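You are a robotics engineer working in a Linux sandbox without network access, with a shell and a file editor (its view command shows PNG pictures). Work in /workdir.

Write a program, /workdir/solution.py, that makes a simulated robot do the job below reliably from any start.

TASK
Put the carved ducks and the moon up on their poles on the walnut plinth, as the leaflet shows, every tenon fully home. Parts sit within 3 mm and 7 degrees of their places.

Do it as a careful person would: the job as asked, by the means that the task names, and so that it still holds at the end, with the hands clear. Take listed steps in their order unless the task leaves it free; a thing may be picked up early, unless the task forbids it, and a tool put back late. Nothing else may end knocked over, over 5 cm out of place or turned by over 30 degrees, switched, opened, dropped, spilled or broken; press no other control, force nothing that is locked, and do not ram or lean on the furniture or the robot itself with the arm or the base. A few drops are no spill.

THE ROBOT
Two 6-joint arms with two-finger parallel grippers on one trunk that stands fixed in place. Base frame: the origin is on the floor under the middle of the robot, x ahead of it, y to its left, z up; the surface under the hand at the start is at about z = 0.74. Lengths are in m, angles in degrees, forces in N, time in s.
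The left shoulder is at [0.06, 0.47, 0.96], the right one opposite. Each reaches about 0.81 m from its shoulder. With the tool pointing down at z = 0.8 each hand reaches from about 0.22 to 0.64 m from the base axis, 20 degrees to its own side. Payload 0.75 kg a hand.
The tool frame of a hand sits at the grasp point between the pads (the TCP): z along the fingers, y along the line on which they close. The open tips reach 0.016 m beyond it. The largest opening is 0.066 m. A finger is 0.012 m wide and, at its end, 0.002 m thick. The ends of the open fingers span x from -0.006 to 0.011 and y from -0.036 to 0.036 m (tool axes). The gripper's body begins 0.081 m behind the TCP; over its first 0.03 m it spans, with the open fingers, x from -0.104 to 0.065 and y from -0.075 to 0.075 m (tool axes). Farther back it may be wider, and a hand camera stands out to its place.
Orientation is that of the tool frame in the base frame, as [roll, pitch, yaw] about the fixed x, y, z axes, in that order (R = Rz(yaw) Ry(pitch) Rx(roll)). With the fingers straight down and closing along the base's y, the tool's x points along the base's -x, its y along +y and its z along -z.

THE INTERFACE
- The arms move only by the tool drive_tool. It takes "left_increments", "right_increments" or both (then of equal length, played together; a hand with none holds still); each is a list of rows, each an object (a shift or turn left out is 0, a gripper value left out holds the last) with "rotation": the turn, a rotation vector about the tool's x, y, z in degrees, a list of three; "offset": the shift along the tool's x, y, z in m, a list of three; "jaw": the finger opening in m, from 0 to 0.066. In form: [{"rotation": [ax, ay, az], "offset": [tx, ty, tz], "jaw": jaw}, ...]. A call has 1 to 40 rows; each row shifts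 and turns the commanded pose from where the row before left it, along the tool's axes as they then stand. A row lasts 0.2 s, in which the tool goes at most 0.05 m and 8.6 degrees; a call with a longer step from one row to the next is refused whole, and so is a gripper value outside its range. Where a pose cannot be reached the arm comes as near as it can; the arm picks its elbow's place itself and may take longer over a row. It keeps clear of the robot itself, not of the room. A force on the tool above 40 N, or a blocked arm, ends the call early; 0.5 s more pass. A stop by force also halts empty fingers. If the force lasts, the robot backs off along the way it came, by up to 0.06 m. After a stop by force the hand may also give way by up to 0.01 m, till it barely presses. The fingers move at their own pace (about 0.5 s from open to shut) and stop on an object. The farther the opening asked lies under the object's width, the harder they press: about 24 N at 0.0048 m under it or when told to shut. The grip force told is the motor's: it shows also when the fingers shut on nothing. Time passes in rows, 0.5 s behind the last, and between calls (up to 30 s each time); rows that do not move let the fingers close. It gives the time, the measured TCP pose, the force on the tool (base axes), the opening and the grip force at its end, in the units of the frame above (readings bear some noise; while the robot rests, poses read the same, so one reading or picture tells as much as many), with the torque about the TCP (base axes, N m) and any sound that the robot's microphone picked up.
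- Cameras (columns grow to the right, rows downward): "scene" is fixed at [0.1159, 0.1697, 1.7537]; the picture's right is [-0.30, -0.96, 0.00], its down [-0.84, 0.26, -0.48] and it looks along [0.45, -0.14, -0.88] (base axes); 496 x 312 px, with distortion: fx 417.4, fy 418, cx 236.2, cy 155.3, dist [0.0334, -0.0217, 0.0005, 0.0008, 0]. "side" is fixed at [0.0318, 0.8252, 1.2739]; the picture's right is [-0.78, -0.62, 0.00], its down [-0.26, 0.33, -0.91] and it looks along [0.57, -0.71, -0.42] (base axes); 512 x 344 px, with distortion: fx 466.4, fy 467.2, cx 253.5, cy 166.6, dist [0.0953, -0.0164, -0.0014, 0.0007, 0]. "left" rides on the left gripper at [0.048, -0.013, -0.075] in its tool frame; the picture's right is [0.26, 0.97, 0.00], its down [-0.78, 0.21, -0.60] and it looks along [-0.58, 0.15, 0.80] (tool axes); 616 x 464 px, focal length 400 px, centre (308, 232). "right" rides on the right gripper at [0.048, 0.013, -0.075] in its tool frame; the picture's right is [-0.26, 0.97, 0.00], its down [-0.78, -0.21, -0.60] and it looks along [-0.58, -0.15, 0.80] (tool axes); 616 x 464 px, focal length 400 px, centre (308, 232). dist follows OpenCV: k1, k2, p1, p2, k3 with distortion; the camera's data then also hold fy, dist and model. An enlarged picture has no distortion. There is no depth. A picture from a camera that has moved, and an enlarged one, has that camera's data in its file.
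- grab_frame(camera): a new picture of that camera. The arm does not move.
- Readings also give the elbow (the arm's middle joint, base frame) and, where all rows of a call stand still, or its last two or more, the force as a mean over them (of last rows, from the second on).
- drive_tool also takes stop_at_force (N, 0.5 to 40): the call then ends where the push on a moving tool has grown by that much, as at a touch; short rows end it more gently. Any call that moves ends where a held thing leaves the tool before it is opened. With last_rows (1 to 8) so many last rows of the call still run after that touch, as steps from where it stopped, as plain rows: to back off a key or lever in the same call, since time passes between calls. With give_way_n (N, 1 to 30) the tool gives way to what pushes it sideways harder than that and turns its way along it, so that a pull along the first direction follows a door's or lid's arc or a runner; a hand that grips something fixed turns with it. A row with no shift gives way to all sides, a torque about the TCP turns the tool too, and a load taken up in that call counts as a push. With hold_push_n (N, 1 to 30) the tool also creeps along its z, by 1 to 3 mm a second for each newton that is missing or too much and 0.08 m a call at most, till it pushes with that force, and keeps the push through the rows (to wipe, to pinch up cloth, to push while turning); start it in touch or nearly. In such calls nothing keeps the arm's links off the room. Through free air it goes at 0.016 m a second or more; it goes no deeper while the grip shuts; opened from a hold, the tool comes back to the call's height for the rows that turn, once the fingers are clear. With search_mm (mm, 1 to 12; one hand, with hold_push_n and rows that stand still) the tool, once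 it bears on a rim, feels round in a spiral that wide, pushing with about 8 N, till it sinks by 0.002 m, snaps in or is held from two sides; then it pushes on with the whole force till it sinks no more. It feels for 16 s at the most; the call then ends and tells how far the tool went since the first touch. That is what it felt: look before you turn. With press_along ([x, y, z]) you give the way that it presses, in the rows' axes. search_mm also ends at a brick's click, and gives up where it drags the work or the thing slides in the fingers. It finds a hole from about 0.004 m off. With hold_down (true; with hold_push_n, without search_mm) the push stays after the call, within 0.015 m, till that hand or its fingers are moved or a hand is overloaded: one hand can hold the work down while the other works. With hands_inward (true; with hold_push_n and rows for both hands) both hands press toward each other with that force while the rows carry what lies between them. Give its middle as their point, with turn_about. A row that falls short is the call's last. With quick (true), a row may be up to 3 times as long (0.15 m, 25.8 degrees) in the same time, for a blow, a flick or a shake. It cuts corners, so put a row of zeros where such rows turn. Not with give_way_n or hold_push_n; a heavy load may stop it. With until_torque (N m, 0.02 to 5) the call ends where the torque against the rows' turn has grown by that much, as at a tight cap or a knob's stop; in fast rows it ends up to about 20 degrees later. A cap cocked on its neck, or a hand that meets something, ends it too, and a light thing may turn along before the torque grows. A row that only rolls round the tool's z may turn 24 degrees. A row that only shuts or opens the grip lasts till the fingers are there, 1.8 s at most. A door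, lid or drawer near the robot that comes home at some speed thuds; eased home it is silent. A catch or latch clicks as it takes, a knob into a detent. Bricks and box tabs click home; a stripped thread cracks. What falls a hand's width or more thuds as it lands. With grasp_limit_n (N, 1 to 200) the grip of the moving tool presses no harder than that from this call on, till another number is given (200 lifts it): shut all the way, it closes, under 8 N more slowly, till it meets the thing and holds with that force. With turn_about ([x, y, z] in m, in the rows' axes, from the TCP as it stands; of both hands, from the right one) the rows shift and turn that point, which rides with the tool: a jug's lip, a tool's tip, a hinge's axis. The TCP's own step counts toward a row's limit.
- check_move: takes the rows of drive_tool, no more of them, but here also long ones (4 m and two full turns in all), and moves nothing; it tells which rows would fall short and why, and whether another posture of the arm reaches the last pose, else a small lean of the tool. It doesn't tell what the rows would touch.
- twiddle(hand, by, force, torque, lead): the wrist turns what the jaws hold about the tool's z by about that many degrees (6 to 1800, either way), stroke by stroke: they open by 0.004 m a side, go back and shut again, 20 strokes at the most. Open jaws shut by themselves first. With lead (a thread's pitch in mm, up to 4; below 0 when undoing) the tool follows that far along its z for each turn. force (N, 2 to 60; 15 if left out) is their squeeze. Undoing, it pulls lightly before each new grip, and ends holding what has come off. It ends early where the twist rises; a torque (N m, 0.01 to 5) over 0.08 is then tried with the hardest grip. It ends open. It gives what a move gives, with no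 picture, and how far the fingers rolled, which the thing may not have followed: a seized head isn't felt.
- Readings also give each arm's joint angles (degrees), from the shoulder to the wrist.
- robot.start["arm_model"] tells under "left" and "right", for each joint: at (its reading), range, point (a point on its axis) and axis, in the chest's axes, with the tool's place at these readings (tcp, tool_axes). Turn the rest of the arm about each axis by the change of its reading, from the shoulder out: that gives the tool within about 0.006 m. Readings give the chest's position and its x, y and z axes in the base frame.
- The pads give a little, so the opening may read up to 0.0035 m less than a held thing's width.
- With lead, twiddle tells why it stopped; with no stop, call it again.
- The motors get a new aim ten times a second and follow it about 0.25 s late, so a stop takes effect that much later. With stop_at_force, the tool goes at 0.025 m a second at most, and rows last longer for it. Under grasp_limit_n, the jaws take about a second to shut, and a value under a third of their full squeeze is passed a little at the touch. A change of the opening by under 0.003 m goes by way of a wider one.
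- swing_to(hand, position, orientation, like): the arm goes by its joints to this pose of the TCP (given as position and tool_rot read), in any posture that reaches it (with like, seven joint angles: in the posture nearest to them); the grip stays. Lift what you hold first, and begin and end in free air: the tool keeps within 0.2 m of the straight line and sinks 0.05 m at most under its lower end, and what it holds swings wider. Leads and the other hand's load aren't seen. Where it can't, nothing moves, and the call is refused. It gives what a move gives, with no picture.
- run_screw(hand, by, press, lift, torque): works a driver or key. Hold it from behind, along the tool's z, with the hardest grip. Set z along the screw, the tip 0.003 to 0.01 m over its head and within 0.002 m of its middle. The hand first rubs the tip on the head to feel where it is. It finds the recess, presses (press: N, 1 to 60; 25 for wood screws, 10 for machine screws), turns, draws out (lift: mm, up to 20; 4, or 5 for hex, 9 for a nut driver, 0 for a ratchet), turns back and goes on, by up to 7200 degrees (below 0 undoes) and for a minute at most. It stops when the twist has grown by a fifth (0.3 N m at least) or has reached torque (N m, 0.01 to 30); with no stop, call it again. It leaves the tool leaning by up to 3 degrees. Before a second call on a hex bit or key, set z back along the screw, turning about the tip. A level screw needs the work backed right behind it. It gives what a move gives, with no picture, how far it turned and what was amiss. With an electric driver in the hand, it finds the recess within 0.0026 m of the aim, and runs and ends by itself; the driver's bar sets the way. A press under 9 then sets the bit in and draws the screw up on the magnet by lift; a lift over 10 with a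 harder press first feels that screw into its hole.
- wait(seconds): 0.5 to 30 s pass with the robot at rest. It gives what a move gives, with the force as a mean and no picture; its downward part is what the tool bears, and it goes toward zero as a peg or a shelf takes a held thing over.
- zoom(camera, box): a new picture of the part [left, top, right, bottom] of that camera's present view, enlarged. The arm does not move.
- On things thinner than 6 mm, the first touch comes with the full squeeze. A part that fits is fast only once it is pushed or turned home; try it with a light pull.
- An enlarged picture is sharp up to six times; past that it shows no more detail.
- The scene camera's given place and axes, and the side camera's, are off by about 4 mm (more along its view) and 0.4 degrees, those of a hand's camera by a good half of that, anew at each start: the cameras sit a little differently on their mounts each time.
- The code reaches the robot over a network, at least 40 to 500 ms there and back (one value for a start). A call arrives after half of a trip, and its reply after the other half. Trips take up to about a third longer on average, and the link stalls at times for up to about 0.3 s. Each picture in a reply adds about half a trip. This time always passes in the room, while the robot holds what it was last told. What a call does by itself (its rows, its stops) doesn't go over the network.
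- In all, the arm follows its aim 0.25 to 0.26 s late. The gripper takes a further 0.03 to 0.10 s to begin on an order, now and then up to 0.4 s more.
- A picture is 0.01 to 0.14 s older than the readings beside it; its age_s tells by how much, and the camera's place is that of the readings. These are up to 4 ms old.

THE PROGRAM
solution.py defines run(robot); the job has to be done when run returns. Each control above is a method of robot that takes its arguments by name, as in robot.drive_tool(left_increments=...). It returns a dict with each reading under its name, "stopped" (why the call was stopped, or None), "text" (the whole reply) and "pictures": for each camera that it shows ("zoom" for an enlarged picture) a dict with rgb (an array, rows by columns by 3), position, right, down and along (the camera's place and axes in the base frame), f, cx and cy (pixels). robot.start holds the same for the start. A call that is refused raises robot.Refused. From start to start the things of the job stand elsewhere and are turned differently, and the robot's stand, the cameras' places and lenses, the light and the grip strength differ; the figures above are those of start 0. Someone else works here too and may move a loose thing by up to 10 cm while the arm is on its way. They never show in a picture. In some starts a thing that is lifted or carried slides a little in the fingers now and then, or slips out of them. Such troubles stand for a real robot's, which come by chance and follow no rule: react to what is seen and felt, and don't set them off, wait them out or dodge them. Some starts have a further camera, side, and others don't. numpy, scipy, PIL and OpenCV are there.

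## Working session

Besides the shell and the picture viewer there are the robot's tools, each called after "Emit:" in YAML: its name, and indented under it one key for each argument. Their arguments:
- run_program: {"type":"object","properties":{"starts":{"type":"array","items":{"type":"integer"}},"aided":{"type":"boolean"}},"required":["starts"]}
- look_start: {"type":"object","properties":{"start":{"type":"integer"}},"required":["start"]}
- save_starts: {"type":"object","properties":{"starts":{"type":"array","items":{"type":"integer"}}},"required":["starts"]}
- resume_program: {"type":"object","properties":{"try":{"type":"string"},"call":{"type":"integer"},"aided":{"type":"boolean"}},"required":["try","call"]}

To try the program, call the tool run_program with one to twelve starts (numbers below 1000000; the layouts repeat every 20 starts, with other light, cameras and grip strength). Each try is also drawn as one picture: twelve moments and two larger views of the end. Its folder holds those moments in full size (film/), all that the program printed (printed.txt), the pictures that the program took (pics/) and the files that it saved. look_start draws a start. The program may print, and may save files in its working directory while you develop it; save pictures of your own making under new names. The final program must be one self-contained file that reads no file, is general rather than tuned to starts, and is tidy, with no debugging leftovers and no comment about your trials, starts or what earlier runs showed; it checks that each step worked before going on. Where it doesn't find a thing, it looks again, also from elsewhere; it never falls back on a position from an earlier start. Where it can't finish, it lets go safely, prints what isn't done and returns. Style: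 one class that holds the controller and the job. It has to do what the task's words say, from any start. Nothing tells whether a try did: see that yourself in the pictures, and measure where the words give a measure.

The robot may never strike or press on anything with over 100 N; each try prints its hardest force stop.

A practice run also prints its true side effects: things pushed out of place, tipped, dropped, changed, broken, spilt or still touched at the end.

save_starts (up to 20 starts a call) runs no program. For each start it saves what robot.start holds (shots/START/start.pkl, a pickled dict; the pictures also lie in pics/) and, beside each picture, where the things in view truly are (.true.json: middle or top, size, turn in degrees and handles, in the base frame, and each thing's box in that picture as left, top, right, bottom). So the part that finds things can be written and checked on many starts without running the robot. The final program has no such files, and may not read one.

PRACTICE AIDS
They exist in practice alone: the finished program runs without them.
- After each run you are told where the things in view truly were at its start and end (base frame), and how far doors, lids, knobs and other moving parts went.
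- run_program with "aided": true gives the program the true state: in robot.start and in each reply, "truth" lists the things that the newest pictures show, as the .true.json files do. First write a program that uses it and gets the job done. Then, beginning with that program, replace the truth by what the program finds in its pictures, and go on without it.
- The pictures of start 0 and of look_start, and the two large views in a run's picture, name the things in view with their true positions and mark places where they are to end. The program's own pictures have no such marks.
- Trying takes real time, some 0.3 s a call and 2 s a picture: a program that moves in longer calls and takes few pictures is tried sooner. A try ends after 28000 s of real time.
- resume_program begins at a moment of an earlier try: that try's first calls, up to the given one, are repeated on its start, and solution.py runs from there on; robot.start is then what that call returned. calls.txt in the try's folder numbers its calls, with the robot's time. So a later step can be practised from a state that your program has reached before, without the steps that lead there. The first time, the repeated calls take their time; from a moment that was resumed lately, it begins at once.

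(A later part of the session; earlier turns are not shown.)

```bash
cd /workdir && cat src/a_geometry.py src/b_tkinds.py
```

```text
"""Puts the carved ducks and the moon up on their poles on the walnut plinth.

Edge models of all things are fitted to the camera pictures.  One Kalman filter joins these fits
and so follows the things, the cameras, the arms' joint errors and each part's seat in the fingers.
"""
from contextlib import suppress
from functools import lru_cache
from itertools import product
from types import SimpleNamespace as Record

import cv2
import numpy as np
from numpy.lib.stride_tricks import sliding_window_view
from scipy.optimize import linear_sum_assignment
from scipy.spatial import ConvexHull
from scipy.spatial.transform import Rotation

MM = 0.001
DEG = np.pi / 180
UP = np.array([0.0, 0.0, 1.0])
TABLE_HEIGHT = 0.74


# ---------------------------------------------------------------- rigid motions

def turn(vector):
    return cv2.Rodrigues(np.asarray(vector, float))[0]


def turn_of(matrix):
    return Rotation.from_matrix(matrix[:3, :3]).as_rotvec()


def pose(rotation=None, position=(0, 0, 0)):
    matrix = np.eye(4)
    if rotation is not None:
        matrix[:3, :3] = rotation
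    matrix[:3, 3] = position
    return matrix


def spot(x=0, y=0, z=0, yaw=0):
    """An upright pose, given in millimetres and degrees."""
    return pose(turn(UP * yaw * DEG), np.array([x, y, z]) * MM)


def inverse(matrix):
    return pose(matrix[:3, :3].T, -matrix[:3, :3].T @ matrix[:3, 3])


def carry(matrix, points):
    return np.asarray(points) @ matrix[:3, :3].T + matrix[:3, 3]


def nudge(twist):
    return pose(turn(twist[3:]), twist[:3])


def twist_of(matrix):
    return np.r_[matrix[:3, 3], turn_of(matrix)]


def shifted(matrix, offset):
    return pose(matrix[:3, :3], matrix[:3, 3] + offset)


def adjoint(matrix):
    rotation, result = matrix[:3, :3], np.zeros((6, 6))
    result[:3, :3] = result[3:, 3:] = rotation
    result[:3, 3:] = np.cross(matrix[:3, 3], rotation.T).T
    return result


def spread(millimetres, degrees):
    """The covariance of a pose; each argument is one deviation or one for each axis."""
    return np.diag(np.r_[np.ones(3) * millimetres * MM, np.ones(3) * degrees * DEG] ** 2)


def unit(vectors):
    return vectors / (np.linalg.norm(vectors, axis=-1, keepdims=True) + 1e-12)


def line(start, end, step=0.02, swing=5 * DEG):
    """The poses along the straight way from start (left out) to end."""
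    shift, rotation = end[:3, 3] - start[:3, 3], turn_of(inverse(start) @ end)
    count = int(np.ceil(max(np.linalg.norm(shift) / step, np.linalg.norm(rotation) / swing, 1e-6)))
    return [pose(start[:3, :3] @ turn(rotation * share), start[:3, 3] + shift * share)
            for share in np.arange(1, count + 1) / count]


def attitude(heading, tilt, lean=0, roll=0):
    """Fingers tilted from straight down toward a heading, with the camera on their underside."""
    return (turn(UP * heading * DEG) @ turn([0, np.pi - tilt * DEG, 0])
            @ turn([lean * DEG, 0, 0]) @ turn(UP * roll * DEG))


# ---------------------------------------------------------------- the arms

HANDS = {'left': -1, 'right': 1}
OTHER = {'left': 'right', 'right': 'left'}
UPPER_ARM, ELBOW_BEND, FOREARM, HAND_LENGTH = np.hypot(0.3, 0.06), np.arctan2(0.06, 0.3), 0.3, 0.2
JOINT_RANGE = np.array([[-175, 175], [-104, 70], [2, 178], [-175, 175], [-105, 126], [-175, 175]]) * DEG
OPEN = 0.066


def shoulder_of(hand):
    return np.array([0.06, -0.47 * HANDS[hand], 0.96])


def arm_links(hand, joints):
    """The poses of upper arm, forearm and tool, and the joints' axes as twists."""
    side, pitch = HANDS[hand], np.array([0.0, 1.0, 0.0])
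    waist = turn(UP * side * joints[0])
    upper = pose(waist @ turn(pitch * (joints[1] + ELBOW_BEND)), shoulder_of(hand))
    fore = pose(waist @ turn(pitch * (joints[1] + joints[2])) @ turn(UP * side * joints[3]),
                carry(upper, UP * UPPER_ARM))
    wrist = carry(fore, UP * FOREARM)
    rotation = fore[:3, :3] @ turn(pitch * joints[4]) @ turn(UP * side * joints[5])
    axes = np.array([UP * side, waist[:, 1], waist[:, 1], fore[:3, 2] * side, fore[:3, 1], rotation[:, 2] * side])
    points = np.array([upper[:3, 3], upper[:3, 3], fore[:3, 3], wrist, wrist, wrist])
    return Record(upper=upper, fore=fore, tool=pose(rotation, wrist + rotation[:, 2] * HAND_LENGTH),
                  axes=np.c_[np.cross(points, axes), axes].T)


def posture(hand, tool):
    """The joint angles that bring the hand to this pose with the wrist bent the usual way, or None."""
    side, wrist = HANDS[hand], carry(tool, -UP * HAND_LENGTH) - shoulder_of(hand)
    cosine = (wrist @ wrist - UPPER_ARM ** 2 - FOREARM ** 2) / (2 * UPPER_ARM * FOREARM)
    if abs(cosine) >= 1:
        return None
    heading, bend = np.arctan2(wrist[1], wrist[0]), np.arccos(cosine)
    rise = (np.arctan2(np.hypot(wrist[0], wrist[1]), wrist[2])
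            - np.arctan2(FOREARM * np.sin(bend), UPPER_ARM + FOREARM * cosine))
    rest = (turn(UP * heading) @ turn([0, rise + bend, 0])).T @ tool[:3, :3]
    joints = np.array([side * heading, rise - ELBOW_BEND, bend + ELBOW_BEND, side * np.arctan2(rest[1, 2], rest[0, 2]),
                       np.arccos(np.clip(rest[2, 2], -1, 1)), side * np.arctan2(rest[2, 1], -rest[2, 0])])
    return joints if np.all((joints > JOINT_RANGE[:, 0]) & (joints < JOINT_RANGE[:, 1])) else None


def ease_of(joints):
    """About in degrees, how far an arm is from being stretched out, from its stops and from a straight wrist."""
    stops = np.minimum(joints - JOINT_RANGE[:, 0], JOINT_RANGE[:, 1] - joints) / DEG
    return min(*(stops - [8, 2, 8, 8, 8, 8]) * [1, 2, 1, 1, 1, 1], (joints[2] - ELBOW_BEND) / DEG - 14,
               joints[4] / DEG - 14)


def camera_pose(picture):
    left, _, right = np.linalg.svd(np.c_[picture['right'], picture['down'], picture['along']])
    return pose(left @ right, picture['position'])


# ---------------------------------------------------------------- the kinds of parts, and how to hold them

TILTS = range(-180, 180, 15)
PAD = np.array([0.0035, 0, 0.009])
SPARE = 0.012
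BACK_OFF = 0.035
LIFT = 0.032
BOARD_AT_HAND = 0.465


def grip(point, rotation, width, cost, depth=6):
    """The tool's pose in a part's frame, with the middle of the pads on a point of the part."""
    return Record(pose=pose(rotation, (np.array(point) - rotation @ [3.5, 0, depth]) * MM), width=width * MM,
                  point=point, cost=cost, fits=None)


def backed(tool, distance=BACK_OFF):
    return shifted(tool, -tool[:3, 2] * distance)


def cheapest(ways):
    return sorted((way for way in ways if way.cost < np.inf), key=lambda way: way.cost)


def about_x(degrees):
    return turn([degrees * DEG, 0, 0])


def lying(form, rotation):
    """The pose in which a shape, turned so, touches the table under the base frame's origin."""
    middle, lowest = rotation @ form.centre, (form.corners @ rotation[2]).min()
    return pose(rotation, [-middle[0], -middle[1], TABLE_HEIGHT - lowest])


def part_kind(form, grips, twins, joint):
    """A part with its grips, its symmetries, the length of its joint and the turns in which it may lie."""
    faces, downs = ConvexHull(form.corners).equations, []
    heights = -faces[:, :3] @ form.middle.mean(0) - faces[:, 3]
    for face in faces[np.argsort(heights)[:np.sum(heights < 1.3 * heights.min())], :3]:
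        if all(face @ twin[:3, :3] @ down < 0.88 for down, twin in product(downs, twins)):
            downs.append(face)
    return Record(form=form, grips=grips, twins=twins, joint=joint * MM,
                  rests=[Rotation.align_vectors([-UP], [down])[0].as_matrix() for down in downs])


def pole_kind(length):
    grips = [grip((0, 0, z), attitude(heading, tilt), *((19, 0.6) if heading % 90 else (16, 0)))
             for z, heading, tilt in product(np.linspace(10, length - 10, length // 18 + 1), range(0, 360, 45), TILTS)]
    grips += [grip((0, 0, length * share), attitude(heading, tilt), 19 if heading % 90 else 16, 1.5, 12)
              for share, heading, tilt in product((0.3, 0.5, 0.7), range(0, 360, 45), TILTS)]
    twins = [spot(yaw=yaw) @ flip for yaw in range(0, 360, 90)
             for flip in (pose(), pose(about_x(180), UP * length * MM))]
    return part_kind(pole_shape(length), grips, twins, POLE_TENON)


def moon_kind():
    grips = [grip((0, 0, 23), attitude(heading, tilt), 17.6, 0.03 * depth, depth)
             for heading, tilt, depth in product((0, 180), TILTS, (8, 16))]
    grips += [grip((0, 0, 23.2), turn([0, across * DEG, 0]) @ attitude(heading, tilt), 51, 2, 11)
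              for across, heading, tilt in product((-50, -25, 0, 25, 50), (90, 270), TILTS)]
    return part_kind(moon_shape(), grips, [pose(), spot(yaw=180)], POLE_TENON)


def body_kind():
    grips = [grip((x, 0, z), about_x(90) @ attitude(heading, tilt), 28, 0.8, 10)
             for (x, z), heading, tilt in product(((-10, 13.7), (26, 15.4)), (0, 180), TILTS)]
    grips += [grip((x, 0, 14), attitude(heading, tilt), 31, abs(x - 10) / 25, 8)
              for x, heading, tilt in product((3, 10, 17), (0, 180), TILTS)]
    grips += [grip((9, 0, 14), about_x(lean) @ attitude(heading, tilt), 33, 2.5, 9)
              for lean, heading, tilt in product((-67, -45, -23, 23, 45, 67), (0, 180), TILTS)]
    return part_kind(body_shape(), grips, [pose()], POLE_TENON)


def head_kind():
    grips = [grip((x, 0, z), attitude(heading, tilt), 13, cost, depth)
             for (x, z, cost, depth), heading, tilt
             in product(((-2.4, 12, 0, 8), (-3, 18, 0, 8), (-3, 24, 0, 8), (-3, 22, 1.5, 12.5)),
                        np.arange(22.5, 360, 45), TILTS)]
    grips += [grip((-1, 0, 39.5), attitude(heading, tilt), 15, 0.5, 9) for heading, tilt in product((0, 180), TILTS)]
    return part_kind(head_shape(), grips, [pose()], HEAD_TENON)


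def board_kind():
    grips = [grip((50, end * 107, 19), attitude(heading, tilt), 32, 0, 10)
             for end, heading, tilt in product((-1, 1), (90, 270), TILTS)]
    return Record(form=board_shape(), grips=grips)


def on_plinth(hole):
    return 'plinth', spot(*HOLES[hole], PLINTH_TOP)


def on_pole(pole, yaw, mortise=BODY_MORTISE):
    return pole, spot(z=POLE_LENGTHS[pole], yaw=yaw) @ spot(-mortise)


BASES = {'plinth': plinth_shape, 'board': board_shape, 'rack': rack_shape}
WOODS = {'black': (-0.55, -0.25, -0.35), 'walnut': (-0.25, 0.05, -0.05), 'cherry': (0.1, 0.4, 0.55),
         'pale': (0.7, -0.2, -0.15)}
LEAFLET = [
    {'middle pole': on_plinth('back right'), 'longest pole': on_plinth('back middle'),
     'long pole': on_plinth('back left')},
    {'pale body': on_pole('middle pole', 180), 'moon': on_pole('longest pole', 0, 0),
     'walnut body': on_pole('long pole', 0)},
    {'short pole': on_plinth('front right'), 'shortest pole': on_plinth('front left')},
    {'black body': on_pole('short pole', 180), 'cherry body': on_pole('shortest pole', 0)},
    {f'{wood} head': (f'{wood} body', spot(*NECK_SEAT)) for wood in reversed(WOODS)}]
SEATS = {name: seat for step in LEAFLET for name, seat in step.items()}
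```

```bash
cd /workdir && cat src/c_vision.py src/d_filter.py
```

```text
# ---------------------------------------------------------------- edges in pictures

def view_of(camera, picture):
    """A picture as brightness and two colour contrasts, all logarithmic so that shade matters little."""
    light = np.log(cv2.GaussianBlur(picture['rgb'].astype(np.float32), (0, 0), 0.7) + 12)
    mix = np.array([[1 / 3, 1.5, 0.75], [1 / 3, -1.5, 0.75], [1 / 3, 0, -1.5]], np.float32)
    return Record(camera=camera, tones=light @ mix, f=picture['f'], centre=np.array([picture['cx'], picture['cy']]),
                  size=np.array(picture['rgb'].shape[1::-1]), maps={}, focus=None)


def project(view, points):
    return view.f * points[..., :2] / np.maximum(points[..., 2:], 0.01) + view.centre


def outline_of(form, relative, view):
    """The edges of a shape that would show in a view, given its pose in the camera's frame."""
    toward = unit(inverse(relative)[:3, 3] - form.middle)
    one, two = (form.first * toward).sum(1), (form.second * toward).sum(1)
    rim = one * two < 0
    sharp = form.drawn | ((form.first * form.second).sum(1) < np.cos(form.crease))
    points = carry(relative, form.middle)
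    pixels = project(view, points)
    facing = rim | (sharp & (np.minimum(one, two) > 0.1))
    chosen = np.nonzero(facing & (points[:, 2] > 0.03) & np.all((pixels > 4) & (pixels < view.size - 5), axis=1))[0]
    local, points, pixels, drawn = form.middle[chosen], points[chosen], pixels[chosen], form.drawn[chosen]
    outward = unit(form.first + form.second)[chosen]
    span = (project(view, carry(relative, local + 0.01 * form.span[chosen])) - pixels) * 100
    normal = unit(span)[:, ::-1] * [1, -1]
    normal *= np.where(((project(view, carry(relative, local + outward * 1e-4)) - pixels) * normal).sum(1) < 0,
                       -1, 1)[:, None]
    length = np.linalg.norm(span, axis=1)
    return Record(local=local, pixels=pixels, span=span, normal=normal, points=points, rim=rim[chosen],
                  scale=view.f / points[:, 2], lifted=local + outward * np.where(drawn, 2, 0.15)[:, None] * MM,
                  weight=np.minimum(length / 10, 1) * np.where(rim[chosen] | drawn, 1, 0.4),
                  portion=np.ones(len(chosen)) / max(facing.sum(), 1))


def some_of(edges, chosen):
    return Record(**{key: value[chosen] for key, value in vars(edges).items()})


def pixel_rates(edges, relative, directions):
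    """How fast the edges move along picture directions with a twist of their shape."""
    slope = (directions * edges.points[:, :2]).sum(1) / edges.points[:, 2]
    rate = (np.c_[directions, -slope] * edges.scale[:, None]) @ relative[:3, :3]
    return np.c_[rate, np.cross(edges.local, rate)]


def steps_near(view, edges, reach):
    """The offsets and strengths of the four clearest steps of tone across each edge."""
    offsets = np.arange(-reach - 1.5, reach + 1.51, 0.5)
    across = edges.pixels[:, None] + edges.normal[:, None] * offsets[:, None]
    profile = 0
    for share in (-0.4, -0.2, 0, 0.2, 0.4):
        where = (across + share * edges.span[:, None]).astype(np.float32)
        profile = profile + cv2.remap(view.tones, where, None, cv2.INTER_LINEAR, borderMode=cv2.BORDER_REPLICATE) / 5
    step = np.linalg.norm(profile[:, 4:] - profile[:, :-4], axis=2)
    before, here, after = step[:, :-2], step[:, 1:-1], step[:, 2:]
    peak = np.where((here >= before) & (here > after), here, 0)
    exact = offsets[3:-3] + np.clip((before - after) / np.minimum(before - 2 * here + after, -1e-6), -1, 1) / 4
    best = np.argsort(-peak, axis=1)[:, :4]
    strength = np.take_along_axis(peak, best, 1)
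    strength = np.clip((strength - 0.03) / 0.15, 0, 1) * np.sqrt(strength / (strength[:, :1] + 1e-9))
    return np.take_along_axis(exact, best, 1), strength


def edge_maps(view, shrink):
    """For eight directions, how much better than chance an edge fits at each place of the shrunk picture."""
    if shrink not in view.maps:
        tones = cv2.resize(view.tones, None, fx=1 / shrink, fy=1 / shrink, interpolation=cv2.INTER_AREA)
        across, down = cv2.Sobel(tones, -1, 1, 0) / 4, cv2.Sobel(tones, -1, 0, 1) / 4
        size = np.sqrt((across ** 2 + down ** 2).sum(2)) + 1e-6
        focus = 1 if view.focus is None else cv2.resize(view.focus, tones.shape[1::-1], interpolation=cv2.INTER_AREA)
        maps = []
        for angle in np.arange(8) * np.pi / 8:
            part = np.linalg.norm(across * np.cos(angle) + down * np.sin(angle), axis=2)
            fit = (focus * np.minimum(part / 0.25, 1) * (part / size) ** 8).astype(np.float32)
            maps.append(cv2.GaussianBlur(cv2.dilate(fit, np.ones((3, 3))), (0, 0), 1.0))
        view.maps[shrink] = np.array(maps) - 0.8 * cv2.GaussianBlur(np.mean(maps, 0), (0, 0), 4)
    return view.maps[shrink]


def shift_scores(view, shrink, pixels, normals, weights, reach):
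    """The mean fit of edges for each shift of up to reach cells."""
    key = (shrink, reach)
    if key not in view.maps:
        padded = np.pad(edge_maps(view, shrink), ((0, 0), (reach, reach), (reach, reach)))
        view.maps[key] = sliding_window_view(padded, (2 * reach + 1,) * 2, axis=(1, 2))
    windows = view.maps[key]
    columns, rows = np.clip(np.round((pixels + 0.5) / shrink - 0.5), 0, np.array(windows.shape[2:0:-1]) - 1).T
    direction = np.round(np.arctan2(normals[:, 1], normals[:, 0]) * 8 / np.pi).astype(int) % 8
    return np.tensordot((weights / weights.sum()).astype(np.float32),
                        windows[direction, rows.astype(int), columns.astype(int)], 1)


class Setback(Exception):
    """A step did not work."""


JOINT_PLAY = np.array([0.3, 0.4, 0.5, 0.7, 0.7, 0.7]) * DEG
FRICTION = np.array([0.3, 0.7, 0.35, 0.2, 0.15, 0.05]) * DEG
SAG = np.array([0, -0.3, -0.15, 0, 0, 0]) * DEG
SEEN, FAIR, SURE, CLEAR = 0.45, 0.52, 0.64, 0.72
AWAY = 9.0


class DuckJob:
    """The controller and the job."""

    def __init__(self, robot):
        self.robot = robot
        self.reply = robot.start
        self.frames = {}
        self.state, self.cov = np.zeros(0), np.zeros((0, 0))
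        self.chance, self.whim = np.random.default_rng(0), 0
        self.lenses = {camera: view_of(camera, picture) for camera, picture in robot.start['pictures'].items()}
        self.fixed = [camera for camera in self.lenses if camera not in HANDS]
        self.wrists = {hand: wrist_shape(hand) for hand in HANDS}
        self.link = shape([box((-38, 38), (-42, 42), (-30, 320))], step=20)
        self.slab = shape([box((-400, 900), (-900, 900), (-50, 0))], step=300)
        self.trunk = shape([box((-150, 110), (-200, 200), (700, 1700)), box((-50, 130), (-560, 560), (700, 980))], step=200)
        self.fences, self.views, self.slots, self.tones, self.board_drawn = [], [], {}, {}, np.zeros(3)
        self.kinds = {name: pole_kind(length) for name, length in POLE_LENGTHS.items()}
        self.kinds |= {'moon': moon_kind(), 'board': board_kind()}
        for piece, kind in (('body', body_kind()), ('head', head_kind())):
            self.kinds |= {f'{wood} {piece}': kind for wood in WOODS}
        self.angles = {hand: self.joints(hand) for hand in HANDS}
        self.aim = {hand: self.angles[hand] + SAG for hand in HANDS}
        self.add('table', None, pose(None, UP * TABLE_HEIGHT), spread([0, 0, 2], 0))
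        for camera, picture in robot.start['pictures'].items():
            if camera in HANDS:
                self.add(f'{camera} offsets', None, pose(), np.eye(6) * (2.3 * DEG) ** 2)
                self.add(f'{camera} play', None, pose(), np.diag(JOINT_PLAY ** 2))
                self.add(camera, None, pose(), spread(0, 0))
                self.add(f'{camera} camera', camera, inverse(self.reading(camera)) @ camera_pose(picture),
                         spread([1.4, 1.4, 3], 0.25))
            else:
                self.add(f'{camera} camera', None, camera_pose(picture), spread([3, 3, 6], 0.35))
        for name in (*BASES, *SEATS):
            self.add(name, 'table', spot(z=AWAY / MM), spread(0, 0), BASES[name]() if name in BASES else self.kinds[name].form)

    # ------------------------------------------------------------ the filter: a tree of uncertain frames

    def add(self, name, parent, base, cov, form=None):
        size = len(self.state)
        self.frames[name] = Record(parent=parent, base=base, form=form, at=slice(size, size + 6))
        self.state, self.cov = np.r_[self.state, np.zeros(6)], np.pad(self.cov, (0, 6))
        self.cov[size:, size:] = cov

    def reset(self, name, parent, base, cov):
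        """Forgets what was known about where a thing is."""
        frame = self.frames[name]
        frame.parent, frame.base = parent, base
        self.state[frame.at], self.cov[frame.at], self.cov[:, frame.at] = 0, 0, 0
        self.cov[frame.at, frame.at] = cov

    def loosen(self, name, millimetres, degrees, about=None):
        """Adds doubt along the thing's own axes, or along those of another pose."""
        at = self.frames[name].at
        into = np.eye(6) if about is None else adjoint(inverse(self.place(name)) @ about)
        self.cov[at, at] += into @ spread(millimetres, degrees) @ into.T

    def attach(self, name, parent):
        """From now on the thing goes with this parent."""
        frame, change = self.frames[name], np.eye(len(self.state))
        change[frame.at] = self.rates_between(name, parent, self.state)
        frame.base, frame.parent = inverse(self.place(parent)) @ self.place(name), parent
        self.state[frame.at], self.cov = 0, change @ self.cov @ change.T

    def reading(self, hand):
        rotation = Rotation.from_euler('xyz', self.reply[f'{hand}_tool_rot'], degrees=True)
        return pose(rotation.as_matrix(), self.reply[f'{hand}_position'])

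    def joints(self, hand):
        """The joint readings, made finer by the reading of the tool's pose."""
        rough = np.delete(self.reply[f'{hand}_joint angles'], 2) * DEG
        links = arm_links(hand, rough)
        rates = adjoint(inverse(links.tool)) @ links.axes
        trust = np.r_[[1 / (0.05 * MM)] * 3, [1 / (0.03 * DEG)] * 3]
        miss = twist_of(inverse(links.tool) @ self.reading(hand))
        return rough + np.linalg.lstsq(np.r_[rates * trust[:, None], np.eye(6) / (0.05 * DEG)],
                                       np.r_[miss * trust, np.zeros(6)], rcond=None)[0]

    def joint_error(self, hand, state):
        return state[self.frames[f'{hand} offsets'].at] + state[self.frames[f'{hand} play'].at]

    def arm(self, hand, state):
        return arm_links(hand, self.angles[hand] + self.joint_error(hand, state))

    def place(self, name, state=None):
        """The pose of a frame in the base frame."""
        if name is None:
            return pose()
        state, frame = self.state if state is None else state, self.frames[name]
        below = self.arm(name, state).tool if name in HANDS else self.place(frame.parent, state)
        return below @ frame.base @ nudge(state[frame.at])

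    def rates(self, name, state):
        """The twist of a frame, in the base frame, for each change of the state."""
        if name is None:
            return np.zeros((6, len(state)))
        rates = self.rates(self.frames[name].parent, state)
        if name in HANDS:
            rates[:, self.frames[f'{name} offsets'].at] = self.arm(name, state).axes
            rates[:, self.frames[f'{name} play'].at] = self.arm(name, state).axes
        rates[:, self.frames[name].at] = adjoint(self.place(name, state))
        return rates

    def rates_between(self, name, other, state):
        return adjoint(inverse(self.place(name, state))) @ (self.rates(name, state) - self.rates(other, state))

    def doubt(self, name, other):
        """The covariance of a frame's pose against another, along its own axes."""
        rates = self.rates_between(name, other, self.state)
        return rates @ self.cov @ rates.T

    def take_in(self, reply):
        """Keeps the readings; the farther an arm has gone, the less is known of its play."""
        self.reply = reply
        for hand in HANDS:
            before, self.angles[hand] = self.angles[hand], self.joints(hand)
            gone = np.abs(self.angles[hand] - before)
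            kept = np.exp(-(gone.sum() / (150 * DEG) + 0.1 * np.minimum(gone / DEG, 1)))
            at = self.frames[f'{hand} play'].at
            self.state[at] *= kept
            self.cov[at] *= kept[:, None]
            self.cov[:, at] *= kept
            self.cov[at, at] += np.diag((1 - kept ** 2) * JOINT_PLAY ** 2)
        return reply

    def things(self):
        return [name for name, frame in self.frames.items() if frame.form]

    def holder(self, name):
        """The hand that carries a thing, or None."""
        return name if name is None or name in HANDS else self.holder(self.frames[name].parent)

    def held(self, hand):
        return next((name for name in self.things() if self.frames[name].parent == hand), None)

    def base_of(self, name):
        """The thing on the table, or in a hand, that this one stands on."""
        parent = self.frames[name].parent
        return name if parent == 'table' or parent in HANDS else self.base_of(parent)

    def is_seated(self, name):
        return name in SEATS and self.frames[name].parent == SEATS[name][0]

    def middle(self, name):
        return carry(self.place(name), self.frames[name].form.centre)

    def opening(self, hand):
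        return self.reply[f'{hand}_grip_width']

    # ------------------------------------------------------------ seeing

    def screens(self, camera, state):
        """All that may hide an edge from a camera, as shape, pose and margin."""
        found = [(self.frames[name].form, self.place(name, state), 0) for name in self.things()]
        for hand in HANDS:
            links, width = self.arm(hand, state), round(self.opening(hand) / MM * 2) / 2
            found += [(finger_shape(width), links.tool, (0.5 if hand == camera else 1.5) * MM),
                      (knuckle_shape(width), links.tool, 1.5 * MM)]
            if hand != camera:
                found += [(self.wrists[hand], links.tool, 6 * MM), (self.link, links.fore, 0),
                          (self.link, links.upper, 0)]
        return found

    def edges_of(self, view, names, state, least=3):
        """The visible edges of some things; a hand's name stands for its fingertips."""
        camera = self.place(f'{view.camera} camera', state)
        found, places = {}, {name: self.place(name, state) for name in names}
        for name in names:
            form = finger_shape(round(self.opening(name) / MM, 1)) if name in HANDS else self.frames[name].form
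            edges = outline_of(form, inverse(camera) @ places[name], view)
            found[name] = some_of(edges, edges.rim & (edges.local[:, 2] > -0.025)) if name in HANDS else edges
        points = np.vstack([carry(places[name], found[name].lifted) for name in names])
        shown = np.ones(len(points), bool)
        for form, where, margin in [] if view.camera in names else self.screens(view.camera, state):
            back = inverse(where)
            shown[shown] = ~hidden_by(form, carry(back, camera[:3, 3]), carry(back, points[shown]), margin)
        parts = np.split(shown, np.cumsum([len(found[name].weight) for name in names]))
        found = {name: some_of(found[name], part) for name, part in zip(names, parts)}
        return {name: edges for name, edges in found.items() if edges.weight.sum() > least}

    def guesses(self, view, names, count=3):
        """States, within what the filter allows, at which the things' edges meet the picture's best."""
        camera, found = f'{view.camera} camera', self.edges_of(view, names, self.state)
        if not found:
            return []
        anchor = max(found, key=lambda name: found[name].weight.sum())
        relative = inverse(self.place(camera)) @ self.place(anchor)
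        edges = Record(**{key: np.concatenate([vars(part)[key] for part in found.values()])
                          for key in vars(found[anchor])})
        edges = some_of(edges, np.argsort(-edges.weight * self.chance.uniform(0.3, 1, len(edges.weight)))[:220])
        edges.local = carry(inverse(relative), edges.points)
        rates = self.rates_between(anchor, camera, self.state)
        cov = rates @ self.cov @ rates.T + spread(0.02, 0.02)
        moves = np.stack([pixel_rates(edges, relative, np.tile(way, (len(edges.weight), 1))) for way in np.eye(2)], 1)
        shift = moves.mean(0)
        shift_cov = shift @ cov @ shift.T
        widest = 3.5 * np.sqrt(np.linalg.eigvalsh(shift_cov)[-1])
        gain = cov @ shift.T @ np.linalg.inv(shift_cov)
        rest = cov - gain @ shift @ cov
        warp = np.sqrt(max(np.einsum('nai,ij,naj->', moves, rest, moves) / len(moves), 0))
        if widest < 3 and warp < 1:
            return [self.state]
        shrink = int(np.clip(max(widest / 30, warp / 4) + 0.5, 1, 4))
        reach = int(min(widest / shrink + 2, 50))
        cells = np.moveaxis(np.mgrid[-reach:reach + 1, -reach:reach + 1][::-1], 0, 2) * shrink
        penalty = 0.004 * np.einsum('yxi,ij,yxj->yx', cells, np.linalg.inv(shift_cov + np.eye(2)), cells)
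        draws = self.chance.multivariate_normal(np.zeros(6), rest, int(np.clip(8 * (warp / shrink) ** 2, 1, 150)),
                                                check_valid='ignore')
        draws[0] = 0
        ranked = []
        for twist in draws:
            pixels = project(view, carry(relative @ nudge(twist), edges.local))
            scores = shift_scores(view, shrink, pixels, edges.normal, edges.weight, reach) - penalty
            for _ in range(2):
                row, column = np.unravel_index(scores.argmax(), scores.shape)
                ranked.append((scores[row, column], twist + gain @ cells[row, column], pixels + cells[row, column]))
                scores[max(row - 4, 0):row + 5, max(column - 4, 0):column + 5] = -1
        ranked.sort(key=lambda entry: -entry[0])
        picked = []
        for score, twist, pixels in ranked:
            if len(picked) < count and score > 0.75 * ranked[0][0] and all(
                    np.abs(pixels - other).mean() > 2 * shrink for _, other in picked):
                picked.append((twist, pixels))
        return [self.state + self.cov @ rates.T @ np.linalg.solve(cov, twist) for twist, _ in picked]

    def refine(self, view, names, state, widths=(4, 2, 1, 0.6)):
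        """The filter's update by one picture, found by drawing the edges ever closer to its steps."""
        camera, size = f'{view.camera} camera', len(state)
        information, fit, pulled = np.zeros((size, size)), {}, np.zeros(size)
        for width in widths:
            terms, start = {}, state
            for name, edges in self.edges_of(view, names, state).items():
                relative = inverse(self.place(camera, state)) @ self.place(name, state)
                sigma = np.hypot(width, 0.15 * MM * np.median(edges.scale))
                terms[name] = (edges, sigma, np.c_[pixel_rates(edges, relative, edges.normal), edges.rim],
                               self.rates_between(name, camera, state), *steps_near(view, edges, int(3 * sigma + 3)))
            swell = dict.fromkeys(terms, 0.0)
            for _ in range(4):
                information, pull, fit = np.zeros((size, size)), np.zeros(size), {}
                for name, (edges, sigma, slopes, rates, offsets, strengths) in terms.items():
                    miss = offsets - (slopes @ np.r_[rates @ (state - start), swell[name]])[:, None]
                    likely = strengths * np.exp(-0.5 * (miss / sigma) ** 2)
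                    total = likely.sum(1)
                    matched = edges.weight * total / (total + 0.1)
                    fit[name] = Record(seen=edges.weight.sum(), share=matched.sum() / edges.weight.sum())
                    weighted = slopes.T * matched / (2 * sigma ** 2)
                    normal, right = weighted @ slopes, weighted @ ((likely * offsets).sum(1) / (total + 1e-12))
                    normal[6, 6] += 1 / (0.2 ** 2 + (0.06 * MM * np.median(edges.scale)) ** 2)
                    reduced = normal[:6, :6] - np.outer(normal[6, :6], normal[6, :6]) / normal[6, 6]
                    soften = np.linalg.inv(np.eye(6) + reduced @ spread(0.08, 0.08))
                    swell[name] = (right[6] - normal[6, :6] @ rates @ (state - start)) / normal[6, 6]
                    information += rates.T @ soften @ reduced @ rates
                    pull += rates.T @ soften @ (right[:6] - normal[6, :6] * right[6] / normal[6, 6])
                pulled = np.linalg.solve(np.eye(size) + information @ self.cov,
                                         pull + information @ (start - self.state))
                state = self.state + self.cov @ pulled
        seen = sum(part.seen for part in fit.values())
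        share = sum(part.seen * part.share for part in fit.values()) / max(seen, 1)
        return Record(state=state, information=information, fit=fit, share=share,
                      score=(share - 0.3) * seen - 0.25 * pulled @ self.cov @ pulled)

    def measure(self, view, names):
        """Updates the filter with things that move together; tells how well each one in view fits."""
        tries = [self.refine(view, names, state) for state in self.guesses(view, names)]
        if not tries:
            return {}
        best = max(tries, key=lambda result: result.score)
        good = [name for name, part in best.fit.items() if part.share > SEEN]
        if good and best.score > 0:
            final = self.refine(view, good, best.state, (0.6,))
            cov = np.linalg.solve(np.eye(len(self.state)) + self.cov @ final.information, self.cov)
            self.state, self.cov = final.state, (cov + cov.T) / 2
        return {name: part.share * (best.score > 0) for name, part in best.fit.items()}

    def study(self, view):
        """Measures all that a picture shows: first what stands, then what the hands carry."""
        shares = {}
        for holder in (None, *HANDS):
            names = [name for name in self.things() if self.holder(name) == holder]
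            shares.update(self.measure(view, names) if names else {})
        return shares

    def picture(self, camera, around=None, radius=0.1):
        """A new view, enlarged as far as a ball around a point allows."""
        lens = self.lenses[camera]
        corner, size = np.zeros(2), lens.size
        if around is not None:
            point = carry(inverse(self.place(f'{camera} camera')), around)
            size = lens.size * np.clip(2 * radius * lens.f / max(point[2], 0.03) / lens.size[1], 1 / 6, 1)
            corner = np.clip(project(lens, point) - size / 2, 0, lens.size - size)
        reply = self.robot.zoom(camera=camera, box=[int(value) for value in np.r_[corner, corner + size]])
        return view_of(camera, reply['pictures']['zoom'])
```

```bash
cd /workdir && cat src/e_motion.py src/e_plan.py src/e_route.py
```

```text
    # ------------------------------------------------------------ moving

    def drive(self, hand, stations, jaw=None, pace=1.0, **options):
        """Takes the arm's aim through some sets of joint angles; tells whether it ran without a stop."""
        path, steps = [self.aim[hand]], []
        for end in stations:
            count, longest = 1, np.inf
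            while longest > 1:
                part = np.linspace(path[-1], end, count + 1)
                tools = [arm_links(hand, joints).tool for joints in part]
                twists = [twist_of(inverse(a) @ b) for a, b in zip(tools, tools[1:])]
                longest = max(*np.linalg.norm(np.reshape(twists, (-1, 2, 3)), axis=2).max(0) / [0.045, 8.3 * DEG],
                              np.abs(part[1] - part[0]).max() / (10 * DEG)) / pace
                count = int(count * longest) + 1
            path, steps = path + list(part[1:]), steps + twists
        rows = [{'offset': step[:3].tolist(), 'rotation': (step[3:] / DEG).tolist()} for step in steps]
        if jaw is not None:
            rows[0]['jaw'] = jaw
        for first in range(0, len(rows), 40):
            self.take_in(self.robot.drive_tool(**{f'{hand}_increments': rows[first:first + 40]}, **options))
            self.aim[hand] = path[min(first + 40, len(rows))]
            if self.reply['stopped']:
                self.aim[hand] = self.angles[hand] + SAG
                self.check_hold(hand)
                return False
        self.check_hold(hand)
        return True

    def check_hold(self, hand):
        name = self.held(hand)
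        if name and self.opening(hand) < 5 * MM:
            self.stand(name, 3, 3)
            raise Setback(f'the {name} slipped out of the fingers')

    def follow(self, hand, stations, **options):
        """Takes the arm itself through some joint readings: the aim leads by what sag and friction take."""
        aims, start, lead = [], self.angles[hand], self.aim[hand] - self.angles[hand] - SAG
        for end in stations:
            before, lead = lead, np.where(np.abs(end - start) > 0.01 * DEG, FRICTION * np.sign(end - start), lead)
            if np.abs(lead - before).max() > 0.1 * DEG:
                aims.append(start + SAG + lead)
            aims.append(end + SAG + lead)
            start = end
        through = self.drive(hand, aims, **options)
        self.aim[hand] = self.angles[hand] + SAG + lead * through
        return through

    def solve(self, hand, tool):
        """The joint readings at which the hand truly has this pose, or None."""
        joints = posture(hand, tool)
        return None if joints is None else joints - self.joint_error(hand, self.state)

    def trace(self, hand, tools):
        """The joint readings along a list of poses."""
        stations = [self.solve(hand, tool) for tool in tools]
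        if any(joints is None for joints in stations):
            raise Setback('a place is out of reach')
        return stations

    def glide(self, hand, tool, step=0.01, **options):
        return self.follow(hand, self.trace(hand, line(self.place(hand), tool, step)), **options)

    def settle(self, hand, tool, way, tolerance, tries=7):
        """Comes to a pose with every joint already turning as the next move, along way, will need."""
        wanted, onward = self.trace(hand, [tool, shifted(tool, way * 5 * MM)])
        sense = np.where(onward - wanted > -0.01 * DEG, 1, -1)
        for tried in range(tries):
            self.follow(hand, [wanted - sense * 0.3 * DEG, wanted - sense * 0.15 * DEG, wanted])
            miss = self.place(hand)[:3, 3] - tool[:3, 3]
            if np.linalg.norm(miss - way * (miss @ way) / 2) < tolerance * (1 + 0.3 * tried):
                break

    def relax(self, hand):
        """Takes the strain off the joints, so that the arm does not creep."""
        if np.abs(self.aim[hand] - self.angles[hand] - SAG).max() > 0.02 * DEG:
            self.drive(hand, [self.angles[hand] + SAG])
            self.aim[hand] = self.angles[hand] + SAG
            return True
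        return False

    def set_jaws(self, hand, width):
        self.drive(hand, [self.aim[hand]], jaw=width)

    # ------------------------------------------------------------ looking

    def look(self, cameras, around=None, radius=0.06):
        """Takes the pictures first and then studies them; tells the best fit of each thing."""
        if not any([self.relax(hand) for hand in HANDS]):
            self.take_in(self.robot.wait(seconds=0.5))
        self.views = []
        for camera in cameras:
            close = around is None or np.linalg.norm(self.place(f'{camera} camera')[:3, 3] - around) < 0.17
            self.views.append(self.picture(camera, None if close else around, radius))
        for name in self.things():
            if self.frames[name].parent in HANDS:
                self.loosen(name, [0.6, 0.3, 0.6], [1, 1.5, 1], self.place(self.holder(name)) @ pose(None, PAD))
            elif self.frames[name].parent == 'table':
                self.loosen(name, [0.15, 0.15, 0], [0, 0, 0.05])
        return self.study_all()

    def study_all(self):
        shares = {}
        for view in self.views:
            for name, share in self.study(view).items():
                shares[name] = max(share, shares.get(name, 0))
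        return shares

    def recall(self, name):
        """Seeks a thing near its known place in the last pictures."""
        hand, base = self.holder(name), self.base_of(name)
        if hand:
            pads = self.place(hand) @ pose(None, PAD)
            trials = [(base, 3, 8, pads), (base, [7, 1, 7], [5, 22, 5], pads)]
        else:
            trials = [(base, [8, 8, 0], [0, 0, 6], None)] if base in BASES else []
            if name != base or not trials:
                trials.append((name, 0.3, 1.5, None) if self.is_seated(name)
                              else (name, [6, 6, 2], [4, 4, 6], pose(None, self.middle(name))))
        for (loose, *doubt), view in product(trials, self.views):
            before = self.state.copy(), self.cov.copy()
            self.loosen(loose, *doubt)
            names = [other for other in self.things() if self.base_of(other) == base] if loose == base else [name]
            if self.measure(view, names).get(name, 0) > SURE:
                self.study_all()
                return True
            self.state, self.cov = before
        return False

    def missing(self, names, cameras, around=None, radius=0.06):
        """Looks, and tells which of the named things are not where the filter has them."""
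        shares = self.look(cameras, around, radius)
        return [name for name in names
                if shares.get(name, 0) < SURE and not self.recall(name) and shares.get(name, 0) < FAIR]

    def see(self, names, cameras, around=None, radius=0.06):
        for name in self.missing(names, cameras, around, radius):
            raise Setback(f'the {name} is not where it was')

    def weigh(self, name, parent, base, cov):
        """Puts a thing at a place on trial, and tells how well it fits the last pictures there."""
        self.reset(name, parent, base, cov)
        return sum(self.refine(view, [name], self.state, (2, 1, 0.6)).score for view in self.views)

    def tone_of(self, view, name):
        """The colour of a thing just inside its outline."""
        edges = outline_of(self.frames[name].form, inverse(self.place(f'{view.camera} camera')) @ self.place(name), view)
        inside = (edges.pixels - edges.normal * edges.scale[:, None] * 2.5 * MM)[edges.rim]
        columns, rows = np.clip(np.round(inside), 0, view.size - 1).astype(int).T
        return np.median(view.tones[rows, columns], axis=0)

    # ------------------------------------------------------------ keeping clear

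    def limbs(self, hand, joints, opening=None):
        """The shapes of an arm at these joint readings, with their poses."""
        links = arm_links(hand, joints + self.joint_error(hand, self.state))
        width = round((self.opening(hand) if opening is None else opening) / MM)
        return [(finger_shape(width), links.tool), (knuckle_shape(width), links.tool),
                (self.wrists[hand], links.tool), (self.link, links.fore)]

    def load(self, hand):
        """The shapes that a hand carries, with their poses in its frame."""
        return [(self.frames[name].form, inverse(self.place(hand)) @ self.place(name))
                for name in self.things() if self.holder(name) == hand]

    def obstacles(self, hand=None, but=None):
        """All that stands in the room; for a given hand also the other arm with its load."""
        found = [(self.slab, self.place('table')), (self.trunk, pose())] + self.fences
        found += [(self.frames[name].form, self.place(name)) for name in self.things()
                  if name != but and self.holder(name) in (None, OTHER.get(hand))]
        return found + (self.limbs(OTHER[hand], self.angles[OTHER[hand]]) if hand else [])

    def travel(self, hand, goal, jaw=None, pace=1.0):
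        """Goes to a set of joint readings by a way that keeps off everything."""
        obstacles, load, start = self.obstacles(hand), self.load(hand), self.angles[hand]

        def room(joints):
            limbs = self.limbs(hand, joints, max(jaw or 0, self.opening(hand)))
            return gap_between(limbs + [(form, limbs[0][1] @ where) for form, where in load], obstacles)

        ends = [(arm_links(hand, joints).tool, room(joints)) for joints in (start, goal)]

        def free(a, b):
            count = int(np.abs(b - a) @ [0.8, 0.8, 0.5, 0.2, 0.2, 0.1] / 0.025) + 2
            for share in self.chance.permutation(np.arange(1, count + 1) / count):
                joints = a + (b - a) * share
                position = arm_links(hand, joints).tool[:3, 3]
                if room(joints) < min(0.025, *(min(gap - MM, 0.6 * gap) + 0.08 * np.linalg.norm(position - tool[:3, 3])
                                               for tool, gap in ends)):
                    return False
            return True

        def onward(joints, toward):
            tool, size = arm_links(hand, joints).tool, self.chance.uniform(0.04, 0.18)
            if self.chance.random() < 0.3:
                return joints + (toward - joints) * self.chance.uniform(0.3, 1) * [self.chance.random(), 0, 0, 1, 1, 1]
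            inward, back = self.chance.uniform(-0.2, 0.8, 2)
            way = UP + inward * unit(shoulder_of(hand) - tool[:3, 3]) - back * tool[:3, 2] + self.chance.normal(0, 0.2, 3)
            found = posture(hand, shifted(tool, size * way))
            if found is None or ease_of(found) < 0 or np.abs(found - joints).max() > 60 * DEG:
                return joints + size * np.array([0, -2 - 2 * inward, 3 * inward, 0, 0, 0])
            return found

        def height(chain):
            return arm_links(hand, chain[-1]).tool[2, 3]

        def search():
            trees = [[start]], [[goal]]
            for attempt in range(400):
                mine, theirs = trees[attempt % 2], trees[1 - attempt % 2]
                chain = max((mine[index] for index in self.chance.integers(len(mine), size=2)), key=height)
                node = onward(chain[-1], theirs[0][0])
                if len(chain) < 6 and ease_of(node) > -2 and free(chain[-1], node):
                    mine.append(chain + [node])
                    nearest = min(theirs, key=lambda chain: np.abs(chain[-1] - node)[1:3].sum())
                    for other in (nearest, max(theirs, key=height)):
                        if free(node, other[-1]):
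                            return (mine[-1] + other[::-1])[::1 - 2 * (attempt % 2)]
            raise Setback(f'no free way was found for the {hand} arm')

        way = [start, goal] if free(start, goal) else search()
        for index in range(len(way) - 2, 0, -1) if len(way) > 3 else ():
            if free(way[index - 1], way[index + 1]):
                del way[index]
        if not self.follow(hand, way[1:] + [goal], jaw=jaw, pace=pace):
            raise Setback(f'the {hand} arm was stopped on its way')

    def park(self, hand):
        self.travel(hand, self.solve(hand, pose(attitude(0, 10), [0.27, -0.47 * HANDS[hand], 1.03])))

    def watch(self, hand, target, names, rise=30, distance=0.25):
        """Brings a hand's camera to where it best sees some things around a point; tells whether it could."""
        mount, options = self.frames[f'{hand} camera'].base, []
        sight = unit(np.array([0, -0.36, 1]))
        for heading, tilt, roll in product(range(-135, 136, 15), range(-15, 106, 15), (0, 180)):
            rotation = attitude(heading, tilt, 0, roll)
            ray = rotation @ mount[:3, :3] @ sight
            steep = np.arcsin(-ray[2]) / DEG
            for far in distance * np.array([1, 1.3, 1.6, 2.0]) if abs(steep - rise) < 25 else ():
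                joints = self.solve(hand, pose(rotation, target - rotation @ carry(mount, sight * far)))
                if joints is not None and ease_of(joints) > 0:
                    cost = (abs(steep - rise) / 40 + np.log(far / distance)
                            + 0.1 * np.abs(joints - self.angles[hand]).sum() + self.whim * self.chance.random())
                    options.append((cost, joints))
        obstacles, here, ranked = self.obstacles(hand), self.angles[hand], []
        for cost, joints in sorted(options, key=lambda option: option[0]):
            if gap_between(self.limbs(hand, joints, OPEN), obstacles, 0.05) >= 0.05:
                self.angles[hand] = joints
                found = self.edges_of(self.lenses[hand], names, self.state, 0)
                self.angles[hand] = here
                shown = [np.sum(np.linalg.norm(carry(self.place(name), edges.local) - target, axis=1) < 0.04)
                         for name, edges in found.items()]
                ranked.append((cost - np.sum(np.log(np.r_[shown, np.zeros(len(names) - len(shown))] + 2)), joints))
                if len(ranked) == 25:
                    break
        if ranked:
            self.travel(hand, min(ranked, key=lambda option: option[0])[1], OPEN)
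        return bool(ranked)

    # ------------------------------------------------------------ choosing grips

    def fits(self, name, hold):
        """Whether the fingers can come to a grip and shut there without the part being in their way."""
        if hold.fits is None:
            part, width = [(self.kinds[name].form, pose())], round(hold.width / MM)
            opened = [(finger_shape(width + SPARE / MM), backed(hold.pose, back)) for back in (0, 0.015, 0.03)]
            palm = [(knuckle_shape(width), hold.pose), (self.wrists['left'], hold.pose)]
            hold.fits = (gap_between([(finger_shape(width), hold.pose)], part, MM) > -1.5 * MM
                         and gap_between(opened, part, 3 * MM) > 2.5 * MM and gap_between(palm, part, 0.01) > 5 * MM)
        return hold.fits

    def strain(self, hand, tool, like, lift=LIFT):
        """The cost of reaching a pose from a posture, of backing off from it and of lifting from it."""
        ease = np.inf
        for station in (shifted(tool, UP * lift), backed(tool), tool):
            joints = self.solve(hand, station)
            ease = -1 if joints is None else min(ease, ease_of(joints))
            if ease < 0:
                return np.inf
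        return 3 * np.exp(-ease / 7) + 0.15 * np.abs(joints - like).max()

    def crowding(self, hand, tool, width, obstacles, lift=LIFT):
        """The cost of what stands near the open hand at a pose, backed off and lifted."""
        room = 0.024
        for station in (tool, backed(tool), shifted(tool, UP * lift)):
            fingers, *rest = self.limbs(hand, self.solve(hand, station), width + SPARE)
            room = min(2 * gap_between([fingers], obstacles, room / 2), gap_between(rest, obstacles, room))
            if room < 2.5 * MM:
                return np.inf
        return 4 * np.exp(-room / (6 * MM))

    def choices(self, name, places, holds, obstacles, most=10, like=None):
        """The best ways to hold a part at any of some places, so many for each hand and point of it."""
        reachable = []
        for where, (hand, hold) in product(places, holds):
            tool = where @ hold.pose
            if tool[2, 2] < 0.3 and np.linalg.norm(backed(tool, HAND_LENGTH)[:3, 3] - shoulder_of(hand)) < 0.62:
                cost = (hold.cost + self.strain(hand, tool, self.angles[hand] if like is None else like)
                        + np.linalg.norm(tool[:3, 3] - where[:3, 3]) / 0.2 + self.whim * self.chance.random())
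                reachable.append(Record(cost=cost, hand=hand, hold=hold, where=where))
        found = {}
        for way in cheapest(reachable):
            rivals = found.setdefault((way.hand, way.hold.point), [])
            if (len(rivals) < most or way.cost < rivals[-1].cost - 0.2) and self.fits(name, way.hold):
                way.joints = self.solve(way.hand, way.where @ way.hold.pose)
                way.cost += self.crowding(way.hand, way.where @ way.hold.pose, way.hold.width, obstacles)
                rivals[:] = cheapest(rivals + [way])[:most]
        return cheapest(sum(found.values(), []))

    def meeting(self, giver, taker, obstacles):
        """The cost and the part's pose for passing it from hand to hand."""
        def gripper(way, spare, back):
            tool, width = backed(way.hold.pose, back), round((way.hold.width + spare) / MM)
            return [(finger_shape(width), tool), (knuckle_shape(width), tool), (self.wrists[way.hand], tool)]

        pads = [carry(way.hold.pose, PAD) for way in (giver, taker)]
        if giver.hand == taker.hand or np.linalg.norm(pads[0] - pads[1]) < 0.011:
            return np.inf, None
        room = 0.012
        for one, other, back in ((giver, taker, 0), (taker, giver, 0), (giver, taker, 0.02), (taker, giver, 0.02)):
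            room = gap_between(gripper(one, 0, 0), gripper(other, SPARE, back), room)
            if room < 2.5 * MM:
                return np.inf, None
        left, right = (way.hold.pose[:3, 2] for way in sorted((giver, taker), key=lambda way: way.hand))
        level = Rotation.align_vectors([[0, 1, 0]], [right - left])[0].as_matrix()
        places = [pose(turn(UP * yaw * DEG) @ turn([0, pitch * DEG, 0]) @ level, [x, 0, TABLE_HEIGHT + 0.15])
                  for x, yaw, pitch in product((0.3, 0.36), (-20, 0, 20), range(0, 360, 30))]
        best, ways = (np.inf, None), (giver, taker)
        costs = [sum(self.strain(way.hand, where @ way.hold.pose, way.joints, 0) for way in ways)
                 + 4 * np.exp(-room / (3 * MM)) for where in places]
        for index in np.argsort(costs)[:6]:
            if costs[index] < best[0] - 0.2:
                cost = costs[index] + sum(self.crowding(way.hand, places[index] @ way.hold.pose, way.hold.width,
                                                        obstacles, 0) for way in ways)
                best = min(best, (cost, places[index]), key=lambda option: option[0])
        return best

    def grip_on(self, name):
        """The grip in which a part is held now."""
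        hand = self.holder(name)
        return Record(pose=inverse(self.place(name)) @ self.place(hand), width=self.opening(hand) + MM,
                      point=None, cost=0, fits=True)

    def route(self, name):
        """How to hold a part first, and where it goes then: to its seat, or to a meeting with the other hand."""
        kind, holder, (support, seat) = self.kinds[name], self.holder(name), SEATS[name]
        obstacles, holds = self.obstacles(but=name), list(product(HANDS, kind.grips))
        seats = [self.place(support) @ seat @ twin for twin in kind.twins]
        if holder:
            starts = [Record(cost=0, hand=holder, hold=self.grip_on(name), joints=self.angles[holder])]
        else:
            starts = self.choices(name, [self.place(name)], holds, obstacles, 45)
        best = Record(cost=np.inf)
        for start in starts:
            if start.cost < best.cost:
                for end in self.choices(name, seats, [(start.hand, start.hold)], obstacles, 1, start.joints):
                    if start.cost + end.cost < best.cost:
                        best = Record(cost=start.cost + end.cost, start=start, taker=None, where=end.where)
        if best.cost < 6:
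            return best
        ends = self.choices(name, seats[:1], holds, obstacles)
        for start, end in sorted(product(starts, ends), key=lambda pair: pair[0].cost + pair[1].cost):
            if start.cost + end.cost + 4 < best.cost:
                cost, where = self.meeting(start, end, obstacles)
                if start.cost + end.cost + cost + 3 < best.cost:
                    best = Record(cost=start.cost + end.cost + cost + 3, start=start, taker=end, where=where)
        if best.cost < np.inf:
            return best
        if not starts or not ends:
            raise Setback(f'no grip was found for the {name}')
        return self.roundabout(name, starts[0], ends, holds, obstacles)

    def roundabout(self, name, start, ends, holds, obstacles):
        """A passing to the other hand after which, if may be, one more leads to the seat."""
        best = Record(cost=np.inf)
        for index in self.chance.permutation(len(holds))[:500]:
            between = Record(hand=holds[index][0], hold=holds[index][1], joints=self.angles[holds[index][0]])
            if between.hand != start.hand and best.cost > 4 and self.fits(name, between.hold):
                cost, where = self.meeting(start, between, obstacles)
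                cost += between.hold.cost
                if cost < best.cost:
                    cost += min(8, *(end.cost + self.meeting(between, end, obstacles)[0] for end in ends[:10:2]))
                    if cost < best.cost:
                        best = Record(cost=cost, start=start, taker=between, where=where)
        if best.cost == np.inf:
            raise Setback(f'the {name} cannot be passed on')
        return best
```

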